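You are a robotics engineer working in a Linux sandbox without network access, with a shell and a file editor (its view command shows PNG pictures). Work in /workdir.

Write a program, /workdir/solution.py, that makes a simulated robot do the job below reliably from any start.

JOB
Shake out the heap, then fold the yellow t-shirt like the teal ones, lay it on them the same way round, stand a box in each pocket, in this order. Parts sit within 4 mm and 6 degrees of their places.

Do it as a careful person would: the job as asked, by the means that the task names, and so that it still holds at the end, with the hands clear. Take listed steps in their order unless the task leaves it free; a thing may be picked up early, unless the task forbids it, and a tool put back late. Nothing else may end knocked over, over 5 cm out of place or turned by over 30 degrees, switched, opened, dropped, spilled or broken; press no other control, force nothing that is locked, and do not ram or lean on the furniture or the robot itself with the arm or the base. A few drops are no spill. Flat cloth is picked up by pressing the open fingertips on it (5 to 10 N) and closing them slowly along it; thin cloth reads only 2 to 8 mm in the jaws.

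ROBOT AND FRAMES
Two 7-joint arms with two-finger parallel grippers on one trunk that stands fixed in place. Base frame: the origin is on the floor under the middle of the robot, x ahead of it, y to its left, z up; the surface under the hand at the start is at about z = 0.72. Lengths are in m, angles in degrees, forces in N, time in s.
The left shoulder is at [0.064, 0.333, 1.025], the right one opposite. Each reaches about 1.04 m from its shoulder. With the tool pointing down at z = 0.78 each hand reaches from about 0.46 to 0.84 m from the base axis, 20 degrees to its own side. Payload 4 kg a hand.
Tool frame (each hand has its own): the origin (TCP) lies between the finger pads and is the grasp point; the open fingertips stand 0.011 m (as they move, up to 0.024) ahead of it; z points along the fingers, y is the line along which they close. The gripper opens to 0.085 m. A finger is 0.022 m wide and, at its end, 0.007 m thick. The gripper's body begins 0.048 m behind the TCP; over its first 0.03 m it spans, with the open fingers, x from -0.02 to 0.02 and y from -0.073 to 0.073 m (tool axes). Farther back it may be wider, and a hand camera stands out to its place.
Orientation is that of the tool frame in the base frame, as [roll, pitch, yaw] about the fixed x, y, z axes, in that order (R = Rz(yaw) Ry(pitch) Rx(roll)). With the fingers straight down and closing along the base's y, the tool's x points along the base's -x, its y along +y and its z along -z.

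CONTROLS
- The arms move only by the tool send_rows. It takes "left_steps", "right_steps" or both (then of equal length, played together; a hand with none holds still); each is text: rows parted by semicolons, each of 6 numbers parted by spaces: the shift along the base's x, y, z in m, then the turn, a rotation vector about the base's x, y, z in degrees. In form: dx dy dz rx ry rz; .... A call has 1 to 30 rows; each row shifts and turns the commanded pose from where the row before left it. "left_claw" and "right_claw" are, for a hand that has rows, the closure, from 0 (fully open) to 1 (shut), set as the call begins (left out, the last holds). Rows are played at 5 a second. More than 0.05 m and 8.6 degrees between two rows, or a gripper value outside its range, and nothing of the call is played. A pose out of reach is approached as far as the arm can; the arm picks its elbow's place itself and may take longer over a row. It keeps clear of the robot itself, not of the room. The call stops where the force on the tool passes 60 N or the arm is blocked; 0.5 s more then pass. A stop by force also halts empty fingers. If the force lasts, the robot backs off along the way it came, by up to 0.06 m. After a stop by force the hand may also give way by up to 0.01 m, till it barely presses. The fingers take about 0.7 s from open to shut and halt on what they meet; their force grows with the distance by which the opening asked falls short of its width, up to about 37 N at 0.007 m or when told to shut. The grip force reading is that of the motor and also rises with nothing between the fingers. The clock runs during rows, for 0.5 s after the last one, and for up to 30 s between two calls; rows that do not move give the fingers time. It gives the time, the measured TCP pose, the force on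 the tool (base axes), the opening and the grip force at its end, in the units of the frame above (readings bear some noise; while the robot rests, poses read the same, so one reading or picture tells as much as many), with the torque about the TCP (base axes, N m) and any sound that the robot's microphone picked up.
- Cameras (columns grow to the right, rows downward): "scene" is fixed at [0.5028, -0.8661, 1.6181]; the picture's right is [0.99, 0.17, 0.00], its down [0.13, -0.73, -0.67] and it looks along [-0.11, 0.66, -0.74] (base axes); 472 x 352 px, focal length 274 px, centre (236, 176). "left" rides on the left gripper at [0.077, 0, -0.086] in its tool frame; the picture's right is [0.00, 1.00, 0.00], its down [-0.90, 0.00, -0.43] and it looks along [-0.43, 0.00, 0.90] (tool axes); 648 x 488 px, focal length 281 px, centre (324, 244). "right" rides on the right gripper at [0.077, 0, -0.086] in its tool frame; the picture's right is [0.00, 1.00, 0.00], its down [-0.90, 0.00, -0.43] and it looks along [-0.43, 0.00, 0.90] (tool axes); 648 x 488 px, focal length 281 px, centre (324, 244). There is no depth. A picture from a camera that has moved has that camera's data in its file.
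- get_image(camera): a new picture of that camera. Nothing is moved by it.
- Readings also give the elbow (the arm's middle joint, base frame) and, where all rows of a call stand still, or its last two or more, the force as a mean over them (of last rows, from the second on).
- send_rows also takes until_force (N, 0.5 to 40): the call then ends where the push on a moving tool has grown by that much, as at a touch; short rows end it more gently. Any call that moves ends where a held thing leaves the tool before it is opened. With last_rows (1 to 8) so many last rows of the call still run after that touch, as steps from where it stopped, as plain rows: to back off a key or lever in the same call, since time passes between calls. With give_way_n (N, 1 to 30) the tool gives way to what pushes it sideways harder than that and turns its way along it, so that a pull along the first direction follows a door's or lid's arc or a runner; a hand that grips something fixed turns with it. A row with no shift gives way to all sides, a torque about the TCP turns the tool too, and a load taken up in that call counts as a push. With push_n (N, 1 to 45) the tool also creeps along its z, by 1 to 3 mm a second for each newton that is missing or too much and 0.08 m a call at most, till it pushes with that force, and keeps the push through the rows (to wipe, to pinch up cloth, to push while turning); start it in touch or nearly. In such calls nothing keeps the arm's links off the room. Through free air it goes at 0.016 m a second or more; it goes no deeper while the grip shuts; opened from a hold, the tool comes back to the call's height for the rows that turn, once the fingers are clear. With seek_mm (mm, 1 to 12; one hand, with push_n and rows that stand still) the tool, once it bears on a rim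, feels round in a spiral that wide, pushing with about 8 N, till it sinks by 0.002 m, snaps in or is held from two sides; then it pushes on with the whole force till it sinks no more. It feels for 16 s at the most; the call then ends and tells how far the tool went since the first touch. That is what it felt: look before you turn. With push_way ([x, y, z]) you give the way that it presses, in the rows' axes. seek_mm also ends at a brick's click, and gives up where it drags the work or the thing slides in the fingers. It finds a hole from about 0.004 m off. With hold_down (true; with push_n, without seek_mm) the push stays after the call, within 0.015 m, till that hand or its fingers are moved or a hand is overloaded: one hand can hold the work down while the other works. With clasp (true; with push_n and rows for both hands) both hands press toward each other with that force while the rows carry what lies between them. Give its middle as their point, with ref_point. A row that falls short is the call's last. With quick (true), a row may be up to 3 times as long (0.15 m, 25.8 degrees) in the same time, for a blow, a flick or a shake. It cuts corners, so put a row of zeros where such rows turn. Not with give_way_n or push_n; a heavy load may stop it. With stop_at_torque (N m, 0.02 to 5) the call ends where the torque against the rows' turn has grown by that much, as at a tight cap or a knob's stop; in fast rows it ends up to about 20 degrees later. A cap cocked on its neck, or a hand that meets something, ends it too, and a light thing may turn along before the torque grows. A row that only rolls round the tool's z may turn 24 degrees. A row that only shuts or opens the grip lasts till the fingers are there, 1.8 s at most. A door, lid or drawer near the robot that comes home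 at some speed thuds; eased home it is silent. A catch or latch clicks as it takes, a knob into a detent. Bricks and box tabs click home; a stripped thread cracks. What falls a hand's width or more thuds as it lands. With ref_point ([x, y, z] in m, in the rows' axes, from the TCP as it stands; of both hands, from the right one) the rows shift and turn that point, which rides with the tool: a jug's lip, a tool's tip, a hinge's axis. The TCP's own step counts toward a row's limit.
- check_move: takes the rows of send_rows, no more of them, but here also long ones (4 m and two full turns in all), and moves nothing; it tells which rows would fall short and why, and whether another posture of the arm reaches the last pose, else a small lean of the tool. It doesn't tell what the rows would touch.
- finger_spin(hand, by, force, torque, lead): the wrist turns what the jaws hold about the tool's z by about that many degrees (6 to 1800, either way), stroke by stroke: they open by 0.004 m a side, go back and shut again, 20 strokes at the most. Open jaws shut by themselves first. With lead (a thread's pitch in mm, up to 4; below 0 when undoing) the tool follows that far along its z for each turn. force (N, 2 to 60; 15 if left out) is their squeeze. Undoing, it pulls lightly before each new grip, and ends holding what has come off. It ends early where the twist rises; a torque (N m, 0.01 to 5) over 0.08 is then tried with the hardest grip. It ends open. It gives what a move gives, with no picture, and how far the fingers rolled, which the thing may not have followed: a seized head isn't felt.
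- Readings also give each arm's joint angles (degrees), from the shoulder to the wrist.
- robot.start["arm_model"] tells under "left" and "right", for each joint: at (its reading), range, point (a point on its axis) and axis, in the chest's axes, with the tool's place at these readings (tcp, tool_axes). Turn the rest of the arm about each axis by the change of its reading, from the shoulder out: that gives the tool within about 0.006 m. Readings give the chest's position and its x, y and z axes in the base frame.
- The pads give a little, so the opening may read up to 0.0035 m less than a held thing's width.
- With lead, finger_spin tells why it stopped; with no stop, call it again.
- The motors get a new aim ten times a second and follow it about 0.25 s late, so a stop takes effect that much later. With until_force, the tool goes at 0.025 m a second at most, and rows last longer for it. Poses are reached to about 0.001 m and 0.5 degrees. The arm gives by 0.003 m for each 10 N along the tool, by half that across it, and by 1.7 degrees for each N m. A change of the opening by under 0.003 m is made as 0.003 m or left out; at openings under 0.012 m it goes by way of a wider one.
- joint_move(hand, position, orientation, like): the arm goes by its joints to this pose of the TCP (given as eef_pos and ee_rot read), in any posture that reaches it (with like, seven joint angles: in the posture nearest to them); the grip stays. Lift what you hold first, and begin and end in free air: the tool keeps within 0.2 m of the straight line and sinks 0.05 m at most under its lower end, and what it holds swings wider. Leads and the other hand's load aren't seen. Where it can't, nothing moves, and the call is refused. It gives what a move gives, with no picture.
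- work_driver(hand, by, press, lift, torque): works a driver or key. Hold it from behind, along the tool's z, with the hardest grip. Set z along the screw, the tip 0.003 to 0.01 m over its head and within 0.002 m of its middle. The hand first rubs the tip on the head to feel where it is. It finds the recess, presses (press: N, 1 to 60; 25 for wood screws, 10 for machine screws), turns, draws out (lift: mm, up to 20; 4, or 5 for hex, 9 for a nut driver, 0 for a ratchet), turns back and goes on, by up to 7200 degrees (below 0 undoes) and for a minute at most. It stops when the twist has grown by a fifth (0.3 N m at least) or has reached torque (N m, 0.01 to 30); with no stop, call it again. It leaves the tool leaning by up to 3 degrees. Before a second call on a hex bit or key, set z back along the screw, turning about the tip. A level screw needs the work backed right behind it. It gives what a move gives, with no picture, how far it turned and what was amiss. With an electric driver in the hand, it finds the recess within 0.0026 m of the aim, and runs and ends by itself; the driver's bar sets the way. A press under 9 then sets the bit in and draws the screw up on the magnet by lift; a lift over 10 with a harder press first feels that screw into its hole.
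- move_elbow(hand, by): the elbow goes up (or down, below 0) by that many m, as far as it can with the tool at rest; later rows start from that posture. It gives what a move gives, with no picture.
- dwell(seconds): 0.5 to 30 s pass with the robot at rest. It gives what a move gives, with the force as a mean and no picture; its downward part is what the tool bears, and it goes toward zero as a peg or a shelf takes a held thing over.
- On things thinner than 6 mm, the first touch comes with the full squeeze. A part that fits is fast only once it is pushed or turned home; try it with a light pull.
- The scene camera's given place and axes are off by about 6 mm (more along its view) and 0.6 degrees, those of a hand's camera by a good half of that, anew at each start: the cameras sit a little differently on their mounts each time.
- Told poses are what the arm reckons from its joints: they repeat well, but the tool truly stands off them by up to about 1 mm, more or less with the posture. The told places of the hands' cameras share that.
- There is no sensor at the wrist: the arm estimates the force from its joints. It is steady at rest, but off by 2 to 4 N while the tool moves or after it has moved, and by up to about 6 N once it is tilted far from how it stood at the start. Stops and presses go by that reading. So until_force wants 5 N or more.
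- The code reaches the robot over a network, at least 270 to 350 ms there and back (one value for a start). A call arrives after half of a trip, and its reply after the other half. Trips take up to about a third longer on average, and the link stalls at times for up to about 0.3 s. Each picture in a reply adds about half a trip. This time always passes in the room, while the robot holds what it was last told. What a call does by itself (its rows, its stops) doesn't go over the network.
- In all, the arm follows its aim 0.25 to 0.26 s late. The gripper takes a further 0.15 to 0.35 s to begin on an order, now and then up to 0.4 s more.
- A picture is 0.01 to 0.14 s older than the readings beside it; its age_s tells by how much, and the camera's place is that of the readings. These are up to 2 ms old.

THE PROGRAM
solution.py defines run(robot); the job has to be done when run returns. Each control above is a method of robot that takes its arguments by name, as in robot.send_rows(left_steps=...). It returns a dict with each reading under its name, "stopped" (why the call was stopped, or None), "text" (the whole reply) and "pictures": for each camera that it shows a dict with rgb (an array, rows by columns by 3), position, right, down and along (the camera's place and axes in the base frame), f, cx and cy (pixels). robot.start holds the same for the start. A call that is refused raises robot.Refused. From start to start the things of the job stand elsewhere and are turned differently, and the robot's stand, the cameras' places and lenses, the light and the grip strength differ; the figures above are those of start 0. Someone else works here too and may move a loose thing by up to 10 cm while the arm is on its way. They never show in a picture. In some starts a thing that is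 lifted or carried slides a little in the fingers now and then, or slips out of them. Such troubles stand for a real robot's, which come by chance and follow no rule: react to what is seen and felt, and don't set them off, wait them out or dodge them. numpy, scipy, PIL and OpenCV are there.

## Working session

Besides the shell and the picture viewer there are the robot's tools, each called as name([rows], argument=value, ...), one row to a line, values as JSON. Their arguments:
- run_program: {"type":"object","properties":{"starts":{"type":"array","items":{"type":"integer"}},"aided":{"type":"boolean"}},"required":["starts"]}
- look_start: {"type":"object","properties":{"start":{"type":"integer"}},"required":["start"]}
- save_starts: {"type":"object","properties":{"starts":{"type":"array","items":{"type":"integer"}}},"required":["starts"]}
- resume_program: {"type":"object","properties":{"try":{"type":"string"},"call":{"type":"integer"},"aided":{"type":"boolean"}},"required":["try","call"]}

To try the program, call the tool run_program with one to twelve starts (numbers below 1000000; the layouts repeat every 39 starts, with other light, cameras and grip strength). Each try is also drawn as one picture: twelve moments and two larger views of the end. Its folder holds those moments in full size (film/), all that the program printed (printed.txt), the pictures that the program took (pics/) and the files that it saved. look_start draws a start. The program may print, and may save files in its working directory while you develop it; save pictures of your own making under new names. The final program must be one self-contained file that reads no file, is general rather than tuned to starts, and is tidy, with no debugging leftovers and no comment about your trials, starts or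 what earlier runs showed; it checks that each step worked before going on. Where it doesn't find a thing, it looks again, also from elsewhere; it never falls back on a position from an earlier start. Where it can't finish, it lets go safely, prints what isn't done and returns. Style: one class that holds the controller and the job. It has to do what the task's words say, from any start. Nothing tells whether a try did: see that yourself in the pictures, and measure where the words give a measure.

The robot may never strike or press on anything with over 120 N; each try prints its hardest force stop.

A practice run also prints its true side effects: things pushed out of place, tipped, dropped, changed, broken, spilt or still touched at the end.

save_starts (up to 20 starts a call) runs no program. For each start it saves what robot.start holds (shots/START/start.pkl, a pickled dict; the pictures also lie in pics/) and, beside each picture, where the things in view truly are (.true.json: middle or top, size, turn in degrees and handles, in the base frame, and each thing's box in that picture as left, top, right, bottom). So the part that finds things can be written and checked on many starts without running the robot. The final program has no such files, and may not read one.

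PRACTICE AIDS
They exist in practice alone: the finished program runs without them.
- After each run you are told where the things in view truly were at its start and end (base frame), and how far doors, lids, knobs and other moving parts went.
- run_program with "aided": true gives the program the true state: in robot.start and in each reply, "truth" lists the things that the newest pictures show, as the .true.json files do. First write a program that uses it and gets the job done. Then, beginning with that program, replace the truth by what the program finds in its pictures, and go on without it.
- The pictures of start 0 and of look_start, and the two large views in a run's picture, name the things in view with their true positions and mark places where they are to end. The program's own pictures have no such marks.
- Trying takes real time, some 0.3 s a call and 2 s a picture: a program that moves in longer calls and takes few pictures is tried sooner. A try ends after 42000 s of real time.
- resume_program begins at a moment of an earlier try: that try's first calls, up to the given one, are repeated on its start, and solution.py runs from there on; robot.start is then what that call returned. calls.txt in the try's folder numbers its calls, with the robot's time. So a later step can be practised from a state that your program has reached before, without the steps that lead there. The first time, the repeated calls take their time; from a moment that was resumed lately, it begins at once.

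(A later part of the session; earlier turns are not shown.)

```bash
cd /workdir/dev/src; cat c_see.py; cat z_dev.py; cat x8.py
```

```text
    # ------------------------------------------------------------------ measuring pockets and boxes

    @staticmethod
    def read(image, pixels):
        """A one-channel image's values at any array of pixels."""
        return ndimage.map_coordinates(image, [pixels[..., 1], pixels[..., 0]], order=1, mode="nearest")

    @staticmethod
    def in_view(picture, pixels, rows=CLEAR_ROWS):
        return (pixels.min(-1) > 2) & (pixels[..., 0] < 2 * picture.cx - 3) & (pixels[..., 1] < rows)

    def edge_pixels(self, picture, points, along, inside):
        """Where points on edges appear, and the ways across these edges, away from inside."""
        pixels = self.project(picture, points)
        normals = (self.project(picture, points + 0.001 * along) - pixels)[..., ::-1] * [1, -1]
        normals *= np.sign(((pixels - self.project(picture, inside)) * normals).sum(-1, keepdims=True))
        return pixels, normals / (np.linalg.norm(normals, axis=-1, keepdims=True) + 1e-9)

    def fit_edges(self, pictures, shade, model, spread, reaches):
        """Changes a model, by about `spread` at most, till its edges lie where a shade of the pictures
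        falls off. Returns the change, and the share of the edges that were found in their places."""
        change, share = np.zeros(len(spread)), 0.0
        for reach in reaches:
            steps, found = np.arange(-reach, reach + 0.1, 0.25), []
            for picture in pictures:
                pixels, normals, used = model(change, picture)
                values = self.read(getattr(picture, shade), pixels[:, None] + steps[:, None] * normals[:, None])
                fall = -4 * ndimage.gaussian_filter1d(values, 2, order=1, mode="nearest")
                peak = np.argmax(fall * (1 - 0.5 * (steps / reach) ** 2), axis=1)
                found.append((pixels + steps[peak, None] * normals, normals, used, used & (fall.max(1) > 0.02)))

            def misses(c):
                return np.concatenate([((model(c, picture)[0] - pixels) * normals).sum(1)[clear]
                                       for picture, (pixels, normals, _, clear) in zip(pictures, found)])

            change = least_squares(lambda c: np.r_[misses(c), 0.5 * c / spread], change, x_scale=spread,
                                   loss="cauchy", f_scale=reach / 3, max_nfev=15).x
            share = (abs(misses(change)) < 1).sum() / max(sum(used.sum() for _, _, used, _ in found), 1)
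        return change, share

    def pockets(self, block):
        """The middles of the pockets' floors. A block is x, y, z and yaw."""
        return block[:3] - POCKET_DEPTH * Z + POCKETS @ self.upright(block[3]).T

    @staticmethod
    def upright(yaw):
        return Rotation.from_euler("z", yaw, degrees=True).as_matrix()

    def rim_edges(self, picture, block):
        """The edges of the block's grey top. Beyond each lies a darker wall, or else a paler floor."""
        axes = self.upright(block[3])
        outward = np.repeat([X, -X, Y, -Y], 5, axis=0)
        along = np.cross(Z, outward)
        ring = outward / 2 + along * np.tile(np.linspace(-0.36, 0.36, 5), 4)[:, None]
        points = block[:3] + np.vstack([*(POCKETS[:, None] + ring * POCKET), BLOCK_MIDDLE + ring * BLOCK]) @ axes.T
        beyond = np.vstack([-outward] * len(POCKETS) + [outward]) @ axes.T
        wall = ((picture.position - points) * beyond).sum(1, keepdims=True) / (picture.position[2] - block[2])
        pixels, normals = self.edge_pixels(picture, points, np.cross(Z, beyond), points - 0.01 * beyond * np.sign(wall))
        hidden = sum(self.read(picture.orange, pixels + step * normals) for step in (-4, 0, 4)) > 0
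        return pixels, normals, self.in_view(picture, pixels) & ~hidden & (abs(wall[:, 0] - 0.035) > 0.045)

    def refit_block(self, pictures, block, spread, reaches):
        change, share = self.fit_edges(pictures, "brightness", lambda c, p: self.rim_edges(p, block + c),
                                       np.array([spread, spread, 0.0005, 300 * spread]), reaches)
        return block + change, share

    def find_block(self, picture, near, yaw):
        """The block's rough place: where its pockets are pale, or hold boxes, and all round them is dark."""
        points, colour = self.top_view(picture, self.at(near, POCKET_RIM), 0.25)
        pale = np.minimum(ndimage.uniform_filter(colour[..., 0], 4), 0.9)

        def beside(image, offset):
            return np.roll(image, -np.round(offset[:2] / 0.002).astype(int), (0, 1))

        options = []
        for turned in yaw + np.arange(-15, 16, 3.0):
            axes = self.upright(turned)
            hole = np.min([pale - (beside(pale, d) + beside(pale, -d)) / 2 for d in (axes * (POCKET / 2 + 0.009)).T[:2]], 0)
            score = np.sum([np.minimum(beside(hole, middle), 0.25) for middle in POCKETS @ axes.T], 0)
            score = ndimage.uniform_filter(score, 5)
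            options.append((score.max(), np.r_[points.reshape(-1, 3)[score.argmax()], turned]))
        score, block = max(options, key=lambda option: option[0])
        return block if score > 0.8 else None

    def box_edges(self, picture, centre, axes, rows=CLEAR_ROWS):
        """Points on the edges of a box, or of many, and which of them lie on its outline."""
        sides = np.array([np.roll([0, a, b], k) for k in range(3) for a in (1, -1) for b in (1, -1)]).repeat(5, 0)
        along = 1.0 - abs(sides)
        points = (sides / 2 + along * np.tile(np.linspace(-0.4, 0.4, 5), 12)[:, None]) * (BOX - 2 * BOX_ROUNDING)
        centre, turned = centre[..., None, :], np.swapaxes(axes, -1, -2)
        facing = ((picture.position - centre) @ axes * sides > BOX / 2).sum(-1)
        points = centre + points @ turned
        pixels, normals = self.edge_pixels(picture, points, along @ turned, centre)
        pixels += normals * BOX_ROUNDING * picture.f / ((points - picture.position) @ picture.along)[..., None]
        sunk = (points - self.block[:3]) @ self.upright(self.block[3]) - BLOCK_MIDDLE
        sunk = (abs(sunk) < BLOCK / 2)[..., :2].all(-1) & (sunk[..., 2] < 0.003)
        return pixels, normals, (facing == 1) & ~sunk & self.in_view(picture, pixels, rows)

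    def refit_box(self, pictures, box, spread, reaches=(6, 4, 2, 2), rows=CLEAR_ROWS):
        """The box moved onto its outline in the pictures; spread is in m and degrees, in its own axes."""
        def moved(change):
            return (box.centre + box.axes @ change[:3],
                    box.axes @ Rotation.from_rotvec(change[3:], degrees=True).as_matrix())

        change, share = self.fit_edges(pictures, "unprinted", lambda c, p: self.box_edges(p, *moved(c), rows),
                                       np.array(spread, float), reaches)
        centre, axes = moved(change)
        return SimpleNamespace(centre=centre, axes=axes, share=share)

    def resting(self, yaws, tilts=(90,)):
        """The axes of a box that stands, or is tipped onto its back or its side, at each yaw."""
        rests = Rotation.from_rotvec([0 * X] + [tilt * way for tilt in tilts for way in (X, Y)], degrees=True).as_matrix()
        return np.array([self.upright(yaw) @ rest for rest in rests for yaw in yaws])

    def find_box(self, pictures, foot):
        """The box whose outline fits the pictures best near a point on the surface, or None.
        On the block it may hang in a pocket at any slant."""
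        ticks = np.arange(-0.021, 0.022, 0.003)
        lifts, tilts = ((0, -0.012), (90, 25, -25, 55, -55)) if foot[2] == POCKET_RIM else ((0.002,), (90,))
        places = foot + np.stack(np.meshgrid(ticks, ticks, lifts), -1).reshape(-1, 3)
        masks = [ndimage.gaussian_filter(picture.orange, 1) for picture in pictures]
        guesses = []
        for axes in self.resting(range(0, 180, 12), tilts):
            centres, score = places + abs(axes[2]) @ BOX / 2 * Z, 0
            for picture, mask in zip(pictures, masks):
                pixels, normals, used = self.box_edges(picture, centres, axes)
                step = 2 * self.read(mask, pixels - 3 * normals) - self.read(mask, pixels + 3 * normals)
                score = score + (step * used).sum(1) / np.maximum(used.sum(1), 20)
            guesses.append((score.max(), SimpleNamespace(centre=centres[score.argmax()], axes=axes)))
        guesses.sort(key=lambda guess: -guess[0])
        box = max((self.refit_box(pictures, guess, [0.005] * 3 + [6] * 3) for _, guess in guesses[:5]),
                  key=lambda box: box.share)
        if self.top_sign(pictures, box) < (0 if box.axes[2, 2] < 0.7 else -0.5):
            box.axes = box.axes * [1, -1, -1]
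        return box if box.share > 0.5 else None

    def top_sign(self, pictures, box):
        """Above zero where the print is the right way up: the stack of wafers on a broad face
        narrows upward, and the barcode on a narrow face is at the bottom."""
        marks = {0: [(0, u, v) for u in (-0.005, 0, 0.005) for v in (-0.022, -0.019)],
                 1: [(u, 0, v) for u, v in ((-0.01, -0.007), (-0.01, -0.004), (0.01, -0.007), (0.01, -0.004),
                                            (-0.003, 0.012), (0.003, 0.012))]}
        signs = []
        for picture in pictures:
            view = self.unit(picture.position - box.centre) @ box.axes
            k = int(abs(view[1]) > abs(view[0]))
            face = np.array(marks[k]) + np.sign(view[k]) * BOX[k] / 2 * np.eye(3)[k]
            pale, plain = (self.read(picture.redness, self.project(picture, box.centre + face * flip @ box.axes.T)).mean()
                           for flip in ([1, 1, 1], [1, 1, -1]))
            signs.append((plain - pale) / (plain + pale + 0.1) * (abs(view[k]) > 0.3))
        return np.mean(signs)

    def orange(self, pictures, points):
        """Which points are orange in every picture that shows them, glare aside, and in half of them at least."""
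        shown, red, other = np.zeros((3,) + points.shape[:-1])
        for picture in pictures:
            pixels = self.project(picture, points)
            inside, orange = self.in_view(picture, pixels), self.read(picture.orange, pixels) > 0.5
            shown += inside
            red += inside & orange
            other += inside & ~orange & (self.read(picture.glare, pixels) < 0.5)
        return (shown > 1) & (2 * red >= shown) & (other == 0)

import time
_LOG=open('log.txt','w')
def print(*a):
    _LOG.write(' '.join(str(x) for x in a)+'\n'); _LOG.flush()
KEYS={(-0.047, 0.536): 0, (0.01, 0.445): 1, (0.2, 0.506): 2, (0.042, 0.401): 3, (0.012, 0.524): 4, (0.072, 0.533): 5, (-0.071, 0.522): 6, (-0.01, 0.455): 7, (0.005, 0.472): 8, (0.039, 0.489): 9, (0.009, 0.47): 10, (0.063, 0.451): 11, (0.074, 0.523): 12, (0.065, 0.47): 13, (-0.041, 0.434): 14, (0.039, 0.44): 15, (-0.017, 0.471): 16, (0.019, 0.491): 17, (-0.008, 0.472): 18, (0.05, 0.449): 19, (0.041, 0.488): 20, (-0.079, 0.208): 21, (-0.003, 0.499): 22, (0.087, 0.497): 23, (0.002, 0.47): 24, (0.026, 0.421): 25, (-0.032, 0.334): 26, (0.015, 0.464): 27, (0.08, 0.499): 28, (0.066, 0.458): 29, (-0.003, 0.545): 30, (-0.051, 0.468): 31, (0.115, 0.452): 32, (0.021, 0.519): 33, (0.071, 0.527): 34, (0.058, 0.494): 35, (0.021, 0.497): 36, (-0.029, 0.523): 37, (0.0, 0.448): 38}
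class Spy:
    def __init__(s,r): s.r=r; s.start=r.start; s.Refused=r.Refused; s.n=0; s.cloth=True; s.truth=r.start.get('truth')
    def __getattr__(s,k):
        def f(**a):
            s.n+=1; o=getattr(s.r,k)(**a)
            if k=='get_image':
                s.truth=o.get('truth'); T=[t for t in s.truth or [] if t['name'].startswith('yellow')]
                T and s.cloth and print('  #%d pic'%s.n,a['camera'],'open',T[0]['lies_open'],'top',T[0]['top_z'],'mid',T[0]['centre'],'size',np.linalg.norm(np.diff(np.array(T[0]['corners'])[:3,:2],axis=0),axis=1).round(3),'neck',T[0]['neck'],*([T[0]['corners']] if T[0]['top_z']>.78 and T[0]['lies_open']>.22 else []))
            else:
                odd=[q[:60] for q in o if 'out of reach' in q or 'short' in q]
                if odd or o['stopped'] and 'as was asked' not in o['stopped']: print('  #%d !!'%s.n,odd,(o['stopped'] or '')[:90],*[np.round(o[h+'_joint angles']).astype(int).tolist() for h in HANDS])
            return o
        return f
class Dev(Job):
    def fill_pockets(s): s.robot.cloth=False; Job.fill_pockets(s); s.robot.cloth=True
    def peek(s,c='left'): print('  #%d peek'%(s.robot.n+1)); s.robot.get_image(camera=c)
    def note(s,tag):
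        o=s.now; print('#%d t=%.0f'%(s.robot.n,o['time']),tag,*['| %s %s F%s gap %.4f j%s'%(h[0],np.round(s.pose(h)*[1e3,1e3,1e3,1,1,1]).astype(int).tolist(),np.round(o[h+'_wrist_force']).astype(int).tolist(),o[h+'_finger_gap'],np.round(o[h+'_joint angles'][2::2]+o[h+'_joint angles'][5:6]).astype(int).tolist()) for h in HANDS if o[h+'_finger_gap']<0.075])
    def held(s,prior,box,grasp):
        import pickle
        T=[t for t in s.robot.truth or [] if t['name']=='wafer cube box']; q=min(T,key=lambda q:np.linalg.norm(q['centre']-box.centre)) if T else None
        s.dump=getattr(s,'dump',[])+[dict(n=s.robot.n,prior=prior,box=box,grasp=SimpleNamespace(**vars(grasp)),pose=s.pose('right'),true=q,mount=s.mount['right'],block=s.block)]; pickle.dump(s.dump,open('held.pkl','wb'))
        R=s.frame(s.pose('right')[3:])
        s.note(f"held {((box.centre-prior.centre)@R*1e3).round(1)} {Rotation.from_matrix(R.T@box.axes@prior.axes.T@R).as_rotvec(degrees=True).round(0)} {box.share:.2f} "+(f"err {((box.centre-q['centre'])@R*1e3).round(1)} tilt {np.degrees(np.arccos(box.axes[2,2])):.0f}/{q['tilt']}" if q else ''))
    def report(s,box,cost,grasp,goal):
        T=[t for t in s.robot.truth or [] if t['name']=='wafer cube box']; e=''
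        if T: q=min(T,key=lambda q:np.linalg.norm(q['centre']-box.centre)); e='err %s yaw %d truetilt %d'%(((box.centre-q['centre'])*1e3).round(1),s.wrap(s.azimuth(box.axes[:,0])-q['yaw'],180),q['tilt'])
        print('box',box.centre.round(3),'tilt %d share %.2f'%(np.degrees(np.arccos(box.axes[2,2])),box.share),e,'cost %.0f'%cost,*([] if goal is None else [goal.pocket,round(grasp.width,3),*[np.round(s.as_pose(*s.tool_for(b,grasp))*[1e3,1e3,1e3,1,1,1]).astype(int).tolist() for b in (box,goal)]]))
def which(o): return min(KEYS.items(),key=lambda kv:abs(kv[0][0]-o['left_eef_pos'][1])+abs(kv[0][1]-o['right_eef_pos'][0]))[1]
def resumed(robot,tx,ty,**v):
    j=Dev(Spy(robot)); j.v=v; j.collar=X; j.pile=np.array([tx+0.052,ty+0.003,PILE_TOP]); front=j.pile[0]-0.255
    j.near=float(np.clip(0.31,front+0.005,front+0.04)); j.area=np.array([j.near+.22,np.clip(0.2,j.pile[1]+0.41,j.pile[1]+0.45),TABLE]); return j
H=[(.008,.018,.045,.003,0),(.008,.022,.03,.008,0),(.008,.018,.045,.003,.012),(.004,.022,.03,.008,.012)]
L=[(.013,30,.008,.025),(.013,30,.008,.045),(.015,39,.008,.03)]
ORDER=[5,7,9,12,13,16,26,31,11,2,21,27]
def run(robot):
    j=Dev(Spy(robot)); k=ORDER.index(which(robot.start)); print('real',time.time())
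    j.v=dict(turns=10,rounds=2,half=H[k%4],lay=L[k%3]); print(j.v); check=j.check_pile
    def once(slack):
        j.check_pile=check; check(slack); raise j.Failed('forced redo')
    if k in (1,6,9): j.check_pile=once
    try:
        j.survey(); j.calibrate_cameras()
        try: j.fold_and_lay()
        except j.Failed as e: print('FAILED',e); j.stand({h:j.parked(h) for h in HANDS})
        print('real',time.time()); j.fill_pockets(); j.check_pile(.012); print('DONE')
    except j.Failed as e: print('FAILED',e)
    j.note('end'); print('real',time.time())
```

```bash
cd /workdir/dev/src; cat d_boxes.py; cat ../mk.sh
```

```text
    # ------------------------------------------------------------------ looking at pockets and boxes

    def calibrate(self, hand, block, spread, views):
        """Finds how a camera sits on its hand, from differently turned pictures of the block, whose
        place is known to within spread. Returns the block's place, or None if the pictures do not fit."""
        middle = block[:3] + self.upright(block[3]) @ BLOCK_MIDDLE
        pictures = [self.look(middle, np.array(offset), yaw, hand) for *offset, yaw in views]
        change, share = self.fit_edges(
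            pictures, "brightness", lambda c, p: self.rim_edges(self.remounted(p, c[4:]), block + c[:4]),
            np.r_[spread, spread, spread / 5, 200 * spread, MOUNT_SPREAD], (14, 10, 6, 4, 2, 2))
        self.note(f"calib {hand} {(block + change[:4]).round(4)} {change[4:].round(4).tolist()} {share:.2f}")
        if share < 0.6:
            return None
        self.mount[hand] += change[4:]
        return block + change[:4]

    def calibrate_cameras(self):
        """Finds the block of pockets, which lies before the pile, and sets both hand cameras right by it."""
        near = self.at(self.pile - 0.19 * self.collar, POCKET_RIM)
        for height in (0.32, 0.38, 0.44, 0.35):
            block = self.find_block(self.look(near, height * Z), near, self.azimuth(self.collar) - 90)
            if block is not None:
                block = self.calibrate("right", block, 0.005, RIGHT_VIEWS)
            if block is not None:
                break
        else:
            raise self.Failed("the pockets are not to be seen")
        self.block = self.first_block = block
        self.make_way()
        for _ in range(2):
            if self.calibrate("left", block, 0.0005, LEFT_VIEWS) is not None:
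                break
        self.stand({"left": self.parked("left")})

    def see_pockets(self):
        """Checks the block's place. Returns the pictures, and which pockets hold a box as they should."""
        for _ in range(3):
            pictures = [self.look(self.pockets(self.block).mean(0), np.array([0.02, y, 0.27])) for y in (0.07, -0.07)]
            block, share = self.refit_block(pictures, self.block, 0.002, (5, 3, 2))
            self.note(f"pockets {(block - self.block).round(4)} {share:.2f}")
            if share > 0.5:
                self.block, self.collar = block, self.way(block[3] + 90)
                self.pile = self.at(block[:3] + 0.22 * self.collar, PILE_TOP)
                return pictures, np.array([self.sits(pictures, k) for k in range(len(POCKETS))])
            block = self.find_block(self.look(self.block[:3], 0.4 * Z), self.block, self.block[3])
            if block is not None:
                self.block = self.refit_block(pictures, block, 0.005, (8, 5, 3))[0]
        raise self.Failed("the pockets are not to be seen")

    def seat(self, block, pocket, turn=0):
        """The pose of a box that stands in a pocket."""
        return SimpleNamespace(centre=self.pockets(block)[pocket] + BOX[2] / 2 * Z, axes=self.upright(block[3] + turn),
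                               pocket=pocket, turn=turn, cost=3 * pocket)

    def sits(self, pictures, pocket):
        """Whether a box stands upright on the pocket's floor."""
        seat = self.seat(self.block, pocket)
        if not self.orange(pictures, seat.centre + np.outer([0, 0.01, 0.02], Z)).any():
            return False
        box = self.refit_box(pictures, seat, [0.002] * 3 + [0.5] * 3)
        off, turn = self.mismatch(box, seat)
        self.note(f"sits {pocket} [{off * 1e3:.1f}] {turn:.1f} {box.share:.2f}")
        return box.share > 0.75 and off < 0.007 and turn < 8

    @staticmethod
    def mismatch(box, other):
        """How far the tops of two boxes are apart, and by how much one is turned against the other."""
        apart = box.centre - other.centre + (box.axes - other.axes)[:, 2] * BOX[2] / 2
        return np.linalg.norm(apart), np.degrees(Rotation.from_matrix(other.axes.T @ box.axes).magnitude())

    def ground(self, seated):
        """Points 2 mm apart on the table, the tray, the pile and the boxes that are in their pockets."""
        points = self.pile - [0.35, 0.55, 0] + 0.002 * np.stack([*np.mgrid[:360, :520], np.zeros((360, 520))], -1)
        axes, heights = self.upright(self.block[3]), np.full(points.shape[:2], TABLE)
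        things = [(self.at(self.block, 0) + 0.163 * axes[:, 1], (0.25, 0.39), POCKET_RIM), (self.pile, (0.21, 0.25), PILE_TOP + 0.04)]
        things += [(floor, BOX[:2], SEATED_TOP) for floor in self.pockets(self.block)[seated]]
        for middle, size, top in things:
            heights[(abs((points - middle) @ axes[:, :2]) < np.array(size) / 2).all(-1)] = top
        points[..., 2] = heights
        return points

    def loose(self, pictures, ground):
        """Where on the ground loose boxes are, and a point under each."""
        raised = ndimage.maximum_filter(ground[..., 2] == SEATED_TOP, 11)
        covered = self.orange(pictures, ground + 0.02 * Z) & ~raised
        depth, feet = ndimage.gaussian_filter(0.002 * ndimage.distance_transform_edt(covered), 2), []
        while depth.max() > 0.008:
            feet.append(ground.reshape(-1, 3)[depth.argmax()])
            depth[np.linalg.norm((ground - feet[-1])[..., :2], axis=-1) < 0.036] = 0
        return covered, feet

    def survey_boxes(self, pictures, ground):
        """Looks for loose boxes to the tray's right, and failing that on it and to its left."""
        for y in (-0.24, 0, 0.26):
            pictures = pictures + [self.look(self.at(self.pile + [x, y, 0], TABLE), np.array([0, side, 0.46]))
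                                   for x, side in ((-0.14, -0.07), (0.06, -0.07), (0.06, 0.1), (-0.14, 0.1))]
            covered, feet = self.loose(pictures, ground)
            if feet:
                return covered, sorted(feet, key=lambda foot: (-foot[2], foot[0]))
        raise self.Failed("no box is to be seen for the empty pockets")

    def see_box(self, foot, ground):
        """The box near a point, or None, and the ground that its neighbours cover."""
        pictures = [self.look(foot + 0.03 * Z, np.array([x, y, 0.24])) for x, y in ((-0.06, 0.08), (0.04, 0.02), (-0.03, -0.09))]
        covered, feet = self.loose(pictures, ground)
        feet = [f for f in feet if np.linalg.norm((f - foot)[:2]) < 0.035]
        return (self.find_box(pictures, feet[0]) if feet else None), covered

    # ------------------------------------------------------------------ handling boxes

    def tool_for(self, box, grasp):
        """The TCP and the tool's axes that go with a box's pose, for a grasp in the box's frame."""
        return box.centre + (box.axes @ grasp.tcp[..., None])[..., 0], box.axes @ grasp.axes

    def grasps(self):
        """All grasps near an end of a box, across its width or its depth."""
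        angles = np.array([(yaw, 0, lean) for yaw in (0, 90, 180, 270) for lean in range(-174, 181, 6)], float)
        axes = self.frame(angles)
        end = np.where(abs(angles[:, 2:]) > 90, -Z, Z)
        return SimpleNamespace(tcp=end * (BOX[2] / 2 - 0.017) - 0.012 * axes[..., 2], axes=axes,
                               width=abs(axes[..., 1]) @ BOX, lean=np.minimum(abs(angles[:, 2]), 180 - abs(angles[:, 2])))

    def hand_points(self, openings):
        """Points on the fingers, the camera and the wrist, in the tool's axes, for each opening."""
        finger = np.array([(x, s * y, z) for x in (-0.011, 0, 0.011) for s in (1, -1)
                           for y, z in ((0.002, 0.02), (0.007, 0.02), (0.008, 0), (0.012, -0.017), (0.026, -0.03))])
        body = [(x, y, -0.048) for x in (-0.02, 0.02) for y in np.linspace(-0.073, 0.073, 7)]
        body += [(0.04 - 0.05 * z) * self.way(a) + z * Z for a in range(0, 360, 45) for z in np.arange(-0.36, -0.07, 0.04)]
        body += [CAMERA + [x, y, z] for x in (-0.02, 0.02) for y in (-0.03, 0, 0.03) for z in (-0.02, 0.02)]
        return np.hstack([finger + np.sign(finger * Y) * openings[:, None, None] / 2, np.tile(body, (len(openings), 1, 1))])

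    def hindrance(self, box, grasps, play, heights):
        """For each grasp of a box, a cost that is zero where the arm reaches it and the hand, its jaws
        open by that much play, touches nothing."""
        tcp, axes = self.tool_for(box, grasps)
        points = tcp[:, None] + self.hand_points(grasps.width + play) @ axes.transpose(0, 2, 1)
        depth = np.maximum(heights(points) + 0.001 - points[..., 2], 0).max(1)
        aloft = np.c_[tcp[:, :2], np.full(len(tcp), CLEAR_HEIGHT)]
        return 1000 * depth + self.strain("right", tcp, axes) + self.strain("right", aloft, axes)

    def goals(self, seated, heights):
        """Where a box may be put: into a pocket, or else on clear table, standing or lying, to be taken anew."""
        goals = [self.seat(self.block, k, turn) for k, floor in enumerate(self.pockets(self.block)) for turn in (0, 180)
                 if not seated[k] and heights(floor) <= POCKET_RIM]
        around = np.array([r * self.way(a) for r in (0.02, 0.05, 0.07) for a in range(0, 360, 20)])
        spots = [self.at(self.pile + [x, y, 0], TABLE) for y in (-0.33, -0.39) for x in np.arange(-0.16, 0.11, 0.05)]
        spots = [spot for spot in spots if heights(spot + around).max() == TABLE]
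        for spot in sorted(spots, key=lambda spot: abs(np.linalg.norm((spot - SHOULDER["right"])[:2]) - 0.47))[:3]:
            goals += [SimpleNamespace(centre=spot + abs(axes[2]) @ BOX / 2 * Z, axes=axes, pocket=None,
                                      cost=100 + 100 * (axes[2, 2] < 0.5))
                      for axes in self.resting(range(0, 360, 30))]
        return goals

    @staticmethod
    def height_map(box, covered, ground):
        """A function that gives the height of whatever lies under some points, this box aside."""
        own = (abs((ground + 0.02 * Z - box.centre) @ box.axes) < BOX / 2 + 0.006).all(-1)
        others = ndimage.binary_opening(covered & ~own, iterations=3)
        tops = ndimage.maximum_filter(ground[..., 2] + 0.072 * others, 3)

        def heights(points):
            cells = np.clip(np.round((points - ground[0, 0])[..., :2] / 0.002).astype(int), 0, np.array(tops.shape) - 1)
            return tops[cells[..., 0], cells[..., 1]]

        return heights

    def plan_box(self, box, heights, seated):
        """The best (cost, grasp, goal) for a box."""
        grasps, options = self.grasps(), []
        taking = (30 * self.hindrance(box, grasps, 0.008, heights) + 0.4 * grasps.lean
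                  + self.chance.uniform(0, 2, len(grasps.lean))
                  + np.minimum(5 * self.hindrance(box, grasps, 0.02, heights), 30))
        goals = self.goals(seated, heights)
        putting = [30 * self.hindrance(goal, grasps, 0.008, heights) for goal in goals]
        for goal, there in zip(goals, putting):
            better = [costs for other, costs in zip(goals, putting) if other.cost < goal.cost - 50]
            costs = taking + there + goal.cost + ((there + np.min(better, axis=0)).min() if better else 0)
            for k in np.argsort(costs)[:3]:
                grasp = SimpleNamespace(tcp=grasps.tcp[k], axes=grasps.axes[k], width=grasps.width[k])
                ends = [self.unwound("right", self.aloft(self.as_pose(*self.tool_for(b, grasp)))) for b in (box, goal)]
                path = np.linspace(*ends, 7)
                cost = (costs[k] + 3 * self.strain("right", path[:, :3], self.frame(path[:, 3:])).max()
                        + 0.04 * sum(abs(end[3] - 180) for end in ends))
                options.append((cost, grasp, goal))
        return min(options, key=lambda option: option[0], default=(np.inf, None, None))

    @staticmethod
    def aloft(pose):
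        return np.r_[pose[:2], CLEAR_HEIGHT, pose[3:]]

    def see_held(self, picture, grasp):
        """Corrects the grasp by how the box shows between the fingers, and returns the box."""
        pose = self.pose("right")
        axes = self.frame(pose[3:]) @ grasp.axes.T
        closing = abs(grasp.axes[:, 1])
        spread = np.r_[0.005 - 0.004 * closing, 1 + 6 * closing]
        prior = SimpleNamespace(centre=pose[:3] - axes @ grasp.tcp, axes=axes)
        box = self.refit_box([picture], prior, spread, (36, 18, 8, 4, 3), rows=410)
        self.held(prior, box, grasp)
        if box.share < 0.4:
            raise self.Failed("the box is not held as it should be")
        grasp.tcp, grasp.axes = (pose[:3] - box.centre) @ box.axes, box.axes.T @ self.frame(pose[3:])
        return box

    def feel_down(self, pose, force=7):
        """Goes down to a pose, or till something is touched. Returns by how much it stays above it."""
        for _ in range(2):
            self.move({"right": [pose]}, step=0.005, until_force=force)
            if self.pose("right")[2] - pose[2] < 0.004 or self.now["right_wrist_force"][2] > force - 3:
                break
        return self.pose("right")[2] - pose[2]

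    def take_box(self, box, grasp):
        """Looks at the box once more from just above it, grips it lightly and lifts it."""
        up = box.axes[:, np.argmax(abs(box.axes[2]))]
        back = np.r_[0.05 * up * np.sign(up[2]), 0, 0, 0]
        pose = self.as_pose(*self.tool_for(box, grasp))
        self.stand({"right": self.aloft(pose + back)})
        self.go({"right": [pose + back]}, {"right": grasp.width + 0.016}, rest=1)
        seen = self.refit_box([self.picture("right")], box, [0.002] * 3 + [1] * 3, (14, 8, 4, 3), rows=410)
        self.note(f"hover {((seen.centre - box.centre) * 1e3).round(1)} {seen.share:.2f}")
        if seen.share < 0.45 or np.linalg.norm(seen.centre - box.centre) > 0.007:
            raise self.Failed("the box is no longer where it was")
        pose[:2] += (seen.centre - box.centre)[:2]
        self.go({"right": [pose + back / 1.6]})
        if self.feel_down(pose) > 0.005:
            raise self.Failed("something is in the fingers' way")
        self.jaws({"right": grasp.width - SQUEEZE})
        self.jaws({"right": grasp.width - SQUEEZE}, rows=2)
        self.gripping = True
        self.go({"right": [pose + back / 2]}, step=0.015, rest=1)
        self.see_held(self.picture("right"), grasp)

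    def route(self, goal, grasp, heights):
        """Poses that carry the held box to above its goal: clear of all things but no higher,
        and in a curve away from the table's edge."""
        ends = self.pose("right"), self.raised(self.as_pose(*self.tool_for(goal, grasp)), HOVER)
        poses = np.linspace(*(self.unwound("right", end) for end in ends), 13)
        poses[:, 0] += np.sin(np.linspace(0, np.pi, 13)) * max(self.pile[0] - 0.17 - poses[6, 0], 0)
        box = ((np.mgrid[:3, :3, :3].reshape(3, -1).T - 1) * BOX / 2 - grasp.tcp) @ grasp.axes
        held = np.vstack([box, self.hand_points(np.array([grasp.width]))[0]])
        points = poses[:, None, :3] + held @ self.frame(poses[:, 3:]).transpose(0, 2, 1)
        under = np.max([heights(points + 0.012 * self.way(a)) for a in range(0, 360, 60)], axis=0)
        poses[:, 2] = ndimage.maximum_filter1d(poses[:, 2] + (under + 0.016 - points[..., 2]).max(1), 3)
        return poses

    def corner_first(self, seat, grasp):
        """Poses that dip one corner of the tilted box into the pocket, slide it into the pocket's corner,
        and there set the box upright. The tray is light, so the corner is chosen to nudge it back, if at all."""
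        options = []
        for corner in np.array([(1, 1, 0), (1, -1, 0), (-1, 1, 0), (-1, -1, 0)]):
            nook = seat.centre + seat.axes @ (corner * POCKET / 2) + (POCKET_DEPTH - BOX[2] / 2) * Z
            poses = []
            for inset, height, tilted in ((5, 6, 1), (5, -5, 1), (5, -5.5, 1), (1.4, -6, 1), (1.4, -6, 1),
                                          (0.9, -6, 0.6), (0.5, -6, 0.3), (0.5, -6, 0), (1, -10, 0)):
                axes = seat.axes @ Rotation.from_rotvec(tilted * np.cross(Z, corner) * [11, 8, 0], degrees=True).as_matrix()
                centre = nook + (height * Z - inset * seat.axes @ corner) / 1000 - axes @ ((corner - Z) * BOX / 2)
                poses.append(self.as_pose(*self.tool_for(SimpleNamespace(centre=centre, axes=axes), grasp)))
            strain = self.strain("right", poses[1][:3], self.frame(poses[1][3:]))
            drift = (self.block - self.first_block)[:3] @ seat.axes @ corner
            options.append((strain + 1000 * drift - 0.5 * corner @ grasp.axes[:, 0], poses))
        return min(options, key=lambda option: option[0])[1]

    def put_box(self, goal, grasp):
        """Lines the held box up with its goal by sight, lowers it, sees that it is there, and lets go."""
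        def over(height):
            return self.raised(self.as_pose(*self.tool_for(goal, grasp)), height)

        for _ in range(5):
            aim = over(HOVER)
            self.go({"right": [self.at_least(self.pose("right"), aim[2]), aim]}, step=0.02, rest=1)
            picture = self.picture("right")
            self.see_held(picture, grasp)
            if goal.pocket is None:
                if self.feel_down(over(-0.002)) < 0.009:
                    return self.free_box(grasp)
                continue
            block, share = self.refit_block([picture], self.block, 0.001, (8, 4, 3))
            self.note(f"rim {((block - self.block) * 1e3).round(1)} {share:.2f}")
            if share < 0.3:
                raise self.Failed("the pockets are no longer where they were")
            goal = self.seat(block, goal.pocket, goal.turn)
            if np.linalg.norm(self.wrap(over(HOVER) - aim) / [1, 1, 1, 1000, 1000, 1000]) > 0.008:
                continue
            self.go({"right": self.corner_first(goal, grasp)}, step=0.004)
            above = self.feel_down(over(0), force=12)
            box = self.refit_box([self.picture("right")], goal, [0.004] * 3 + [1] * 3, (18, 8, 4, 3), rows=410)
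            off, turn = self.mismatch(box, goal)
            self.held(goal, box, grasp)
            self.note(f"above {above:.4f} off {off:.4f} turn {turn:.0f} {box.share:.2f}")
            if above < 0.008 and off < 0.009 and turn < 12 and box.share > 0.3:
                return self.free_box(grasp)
        raise self.Failed("the box would not go down into its place")

    @staticmethod
    def at_least(pose, z):
        return np.r_[pose[:2], max(pose[2], z), pose[3:]]

    def free_box(self, grasp):
        self.jaws({"right": grasp.width + 0.01})
        self.gripping = False
        self.go({"right": [self.aloft(self.pose("right"))]}, step=0.025)

    def move_box(self, grasp, goal, box, heights):
        """Takes a box to its goal. If that fails with the box in hand, puts it back where it was."""
        try:
            self.take_box(box, grasp)
            self.go({"right": self.route(goal, grasp, heights)}, step=0.035)
            self.put_box(goal, grasp)
        except self.Failed as trouble:
            print(trouble)
            self.move({"right": [self.aloft(self.pose("right"))]}, step=0.025)
            if self.gripping and self.now["right_grip_force"] > 2:
                pose = self.as_pose(*self.tool_for(box, grasp))
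                self.move({"right": [self.aloft(pose), self.raised(pose, 0.04)]}, step=0.03)
                self.feel_down(pose)
                self.free_box(grasp)
            self.gripping = False

    def is_seated(self, box):
        return any(off < 0.007 and turn < 8 for off, turn in (self.mismatch(box, self.seat(self.block, k, turn))
                                                               for k in range(len(POCKETS)) for turn in (0, 180)))

    def fill_pockets(self):
        """Stands one box after another in the pockets, looking anew each time."""
        for _ in range(20):
            pictures, seated = self.see_pockets()
            if seated.all():
                return
            ground = self.ground(seated)
            covered, feet = self.survey_boxes(pictures, ground)
            options = [(np.inf,)]
            for foot in feet:
                box, near = self.see_box(foot, ground)
                if box and not self.is_seated(box):
                    heights = self.height_map(box, covered | near, ground)
                    options.append((*self.plan_box(box, heights, seated), box, heights))
                    self.report(box, *options[-1][:3])
                    if options[-1][0] < 100:
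                        break
            cost, *plan = min(options, key=lambda option: option[0])
            if cost < 600:
                self.move_box(*plan)
        raise self.Failed("not every pocket holds a box")

    # ------------------------------------------------------------------ the job

    def work(self):
        """Does the steps in their order, and makes sure that the shirt still lies as it should at the end."""
        left_to_do = "the shirt and the boxes"
        try:
            self.survey()
            self.calibrate_cameras()
            self.fold_and_lay()
            left_to_do = "the boxes"
            self.fill_pockets()
            left_to_do = "the shirt, which did not stay as it was laid"
            self.check_pile(slack=0.012)
            print("done")
        except (self.Failed, self.robot.Refused) as trouble:
            print(f"not done: {left_to_do} ({trouble})")
            if self.pile is not None:
                self.let_go()
                self.stand({h: self.parked(h) for h in HANDS})
#!/bin/bash
cd /workdir/dev/src; cat "$@" > /workdir/solution.py; python3 -m py_compile /workdir/solution.py
```

```bash
cd /workdir/dev; cat seq.py; echo ------; cat fv.py; echo -----; cat en.py; echo ----; cat ed.py; ls ../runs/032_start66 ../runs/032_start66/pics | head -80
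```

```text
from off import *
# seq.py run starts [first] [count] [res] [cam]
n=sys.argv[1]; S=sys.argv[2].split(','); k0=int(sys.argv[3]) if len(sys.argv)>3 else 1; k=int(sys.argv[4]) if len(sys.argv)>4 else 9
res=float(sys.argv[5]) if len(sys.argv)>5 else 0.003; cam=sys.argv[6] if len(sys.argv)>6 else 'left'
J=mod('a_core.py').Job(NS(start={})); ims=[]
for s in S:
    t=tray(int(s)); r=[]
    fs=sorted(glob.glob(f'../runs/{n}_start{s}/pics/*{cam}.png'))
    for f in (fs[k0:k0+k] if k0>=0 else fs[k0:][:k]):
        p=pic(J,f); sh=J.patch(p,J.is_yellow,np.array([t[0]+0.05,t[1]+0.5,0.722]),0.7)
        c=sh.centre if sh and (sh.area<0.055) else [t[0]+0.05,t[1]+0.44,0.722]
        im,px=canvas(J,p,c,0.31,res); cv2.putText(im,s+' #'+f.split('/')[-1][:3],(2,12),0,0.45,(0,0,200),1); r.append(im)
    ims+=r+[r[0]*0]*(k-len(r))
grid(ims,k)
------
from off import *
import re
# fv.py run starts [which round: 0 first, -1 last] : flat, side1, side2, packet, spun, on pile (top), side view
J=mod('a_core.py').Job(NS(start={})); ims=[]; n=int(sys.argv[4]) if len(sys.argv)>4 else 260; which=int(sys.argv[3]) if len(sys.argv)>3 else 0
for s in sys.argv[2].split(','):
    run=f'{sys.argv[1]}_start{s}'; S=shots(run); t=tray(int(s)); L=open(f'../runs/{run}/log.txt').read().split('\n'); r=[]
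    near=lambda k,c='':S[min((q for q in S if c in S[q]),key=lambda q:abs(q-k))]
    st=[i for i,l in enumerate(L) if 'flat lack' in l and ' u+ ' in L[i+1]] or [0]; i0=st[which]; L=L[i0:min([i for i,l in enumerate(L) if i>i0 and ' state ' in l]+[len(L)])]
    ks=sorted({int(l.split()[0][1:]) for l in L if ' u+ ' in l or ' packet ' in l})[:5]
    for k in ks:
        p=pic(J,near(k,'left')); sh=J.patch(p,J.is_yellow,np.array([t[0]+0.05,t[1]+0.45,0.722]),0.7); h=.26 if sh.area>.055 else .16
        r.append(cv2.resize(canvas(J,p,sh.centre,h,h/n)[0],(n,n),interpolation=cv2.INTER_AREA))
    r+=[np.zeros((n,n,3),'u1')]*(5-len(r))
    for k in [int(l.split()[0][1:]) for l in L if 'on pile' in l][:1]:
        r.append(cv2.resize(canvas(J,pic(J,near(k,'right')),[t[0]+.057,t[1],.78],.16,.001)[0],(n,n),interpolation=cv2.INTER_AREA))
        p=pic(J,near(k+2,'left')); c=J.project(p,np.array([t[0]+.057,t[1],.78])); r.append(cv2.resize(cv2.getRectSubPix(p.rgb[:,:,::-1].copy(),(250,250),(float(c[0]),float(c[1]))),(n,n),interpolation=cv2.INTER_AREA))
    r[0]=r[0].copy(); cv2.putText(r[0],s,(2,12),0,.45,(0,0,200),1); ims+=r+[r[0]*0]*(7-len(r))
grid(ims,7)
-----
from off import *
# en.py run starts [which] [px]: top and side view on the pile
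J=mod('a_core.py').Job(NS(start={})); ims=[]; w=int(sys.argv[3]) if len(sys.argv)>3 else -1; n=int(sys.argv[4]) if len(sys.argv)>4 else 400
for s in sys.argv[2].split(','):
    run=f'{sys.argv[1]}_start{s}'; S=shots(run); t=tray(int(s)); L=open(f'../runs/{run}/log.txt').read().split('\n')
    near=lambda k,c='':S[min((q for q in S if c in S[q]),key=lambda q:abs(q-k))]
    ks=[int(l.split()[0][1:]) for l in L if 'on pile' in l]
    if not ks: continue
    k=ks[w]; im,px=canvas(J,pic(J,near(k,'right')),[t[0]+.057,t[1]+.002,.784],.15,.3/n); im=cv2.resize(im,(n,n))
    for a,b in ((.1145,.0945),): cv2.rectangle(im,px((t[0]+.057+a,t[1]+.002+b)),px((t[0]+.057-a,t[1]+.002-b)),(255,0,0),1)
    cv2.putText(im,s,(2,14),0,.5,(0,0,200),1); ims.append(im)
    p=pic(J,near(k+2,'left')); c=J.project(p,np.array([t[0]+.057,t[1],.78])); ims.append(cv2.resize(cv2.getRectSubPix(p.rgb[:,:,::-1].copy(),(270,270),(float(c[0]),float(c[1]))),(n,n),interpolation=cv2.INTER_CUBIC))
grid(ims,4 if n>330 else 6)
----
def sub(p,a,b):
    s=open(p).read(); assert s.count(a)==1,(p,a,s.count(a)); open(p,'w').write(s.replace(a,b))
def between(p,a,b,new):
    s=open(p).read(); i=s.index(a); j=s.index(b,i) if b else len(s); open(p,'w').write(s[:i]+new+s[j:])
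A,B,C,D,ZD=('/workdir/dev/src/'+n for n in ('a_core.py','b_cloth.py','c_see.py','d_boxes.py','z_dev.py'))
../runs/032_start66:
calls.txt
film
film.png
held.pkl
log.txt
pics
printed.txt
solution.py

../runs/032_start66/pics:
000_left.json
000_left.png
000_right.json
000_right.png
000_scene.json
000_scene.png
006_right.json
006_right.png
009_right.json
009_right.png
012_right.json
012_right.png
015_right.json
015_right.png
017_right.json
017_right.png
020_right.json
020_right.png
024_left.json
024_left.png
026_left.json
026_left.png
029_left.json
029_left.png
033_left.json
033_left.png
036_left.json
036_left.png
050_left.json
050_left.png
067_left.json
067_left.png
083_left.json
083_left.png
098_left.json
098_left.png
110_left.json
110_left.png
122_left.json
122_left.png
136_left.json
136_left.png
143_left.json
143_left.png
145_right.json
145_right.png
153_left.json
153_left.png
157_right.json
157_right.png
160_left.json
160_left.png
164_left.json
164_left.png
166_right.json
166_right.png
180_left.json
180_left.png
195_left.json
195_left.png
206_left.json
206_left.png
220_left.json
220_left.png
231_left.json
231_left.png
245_left.json
245_left.png
260_left.json
```

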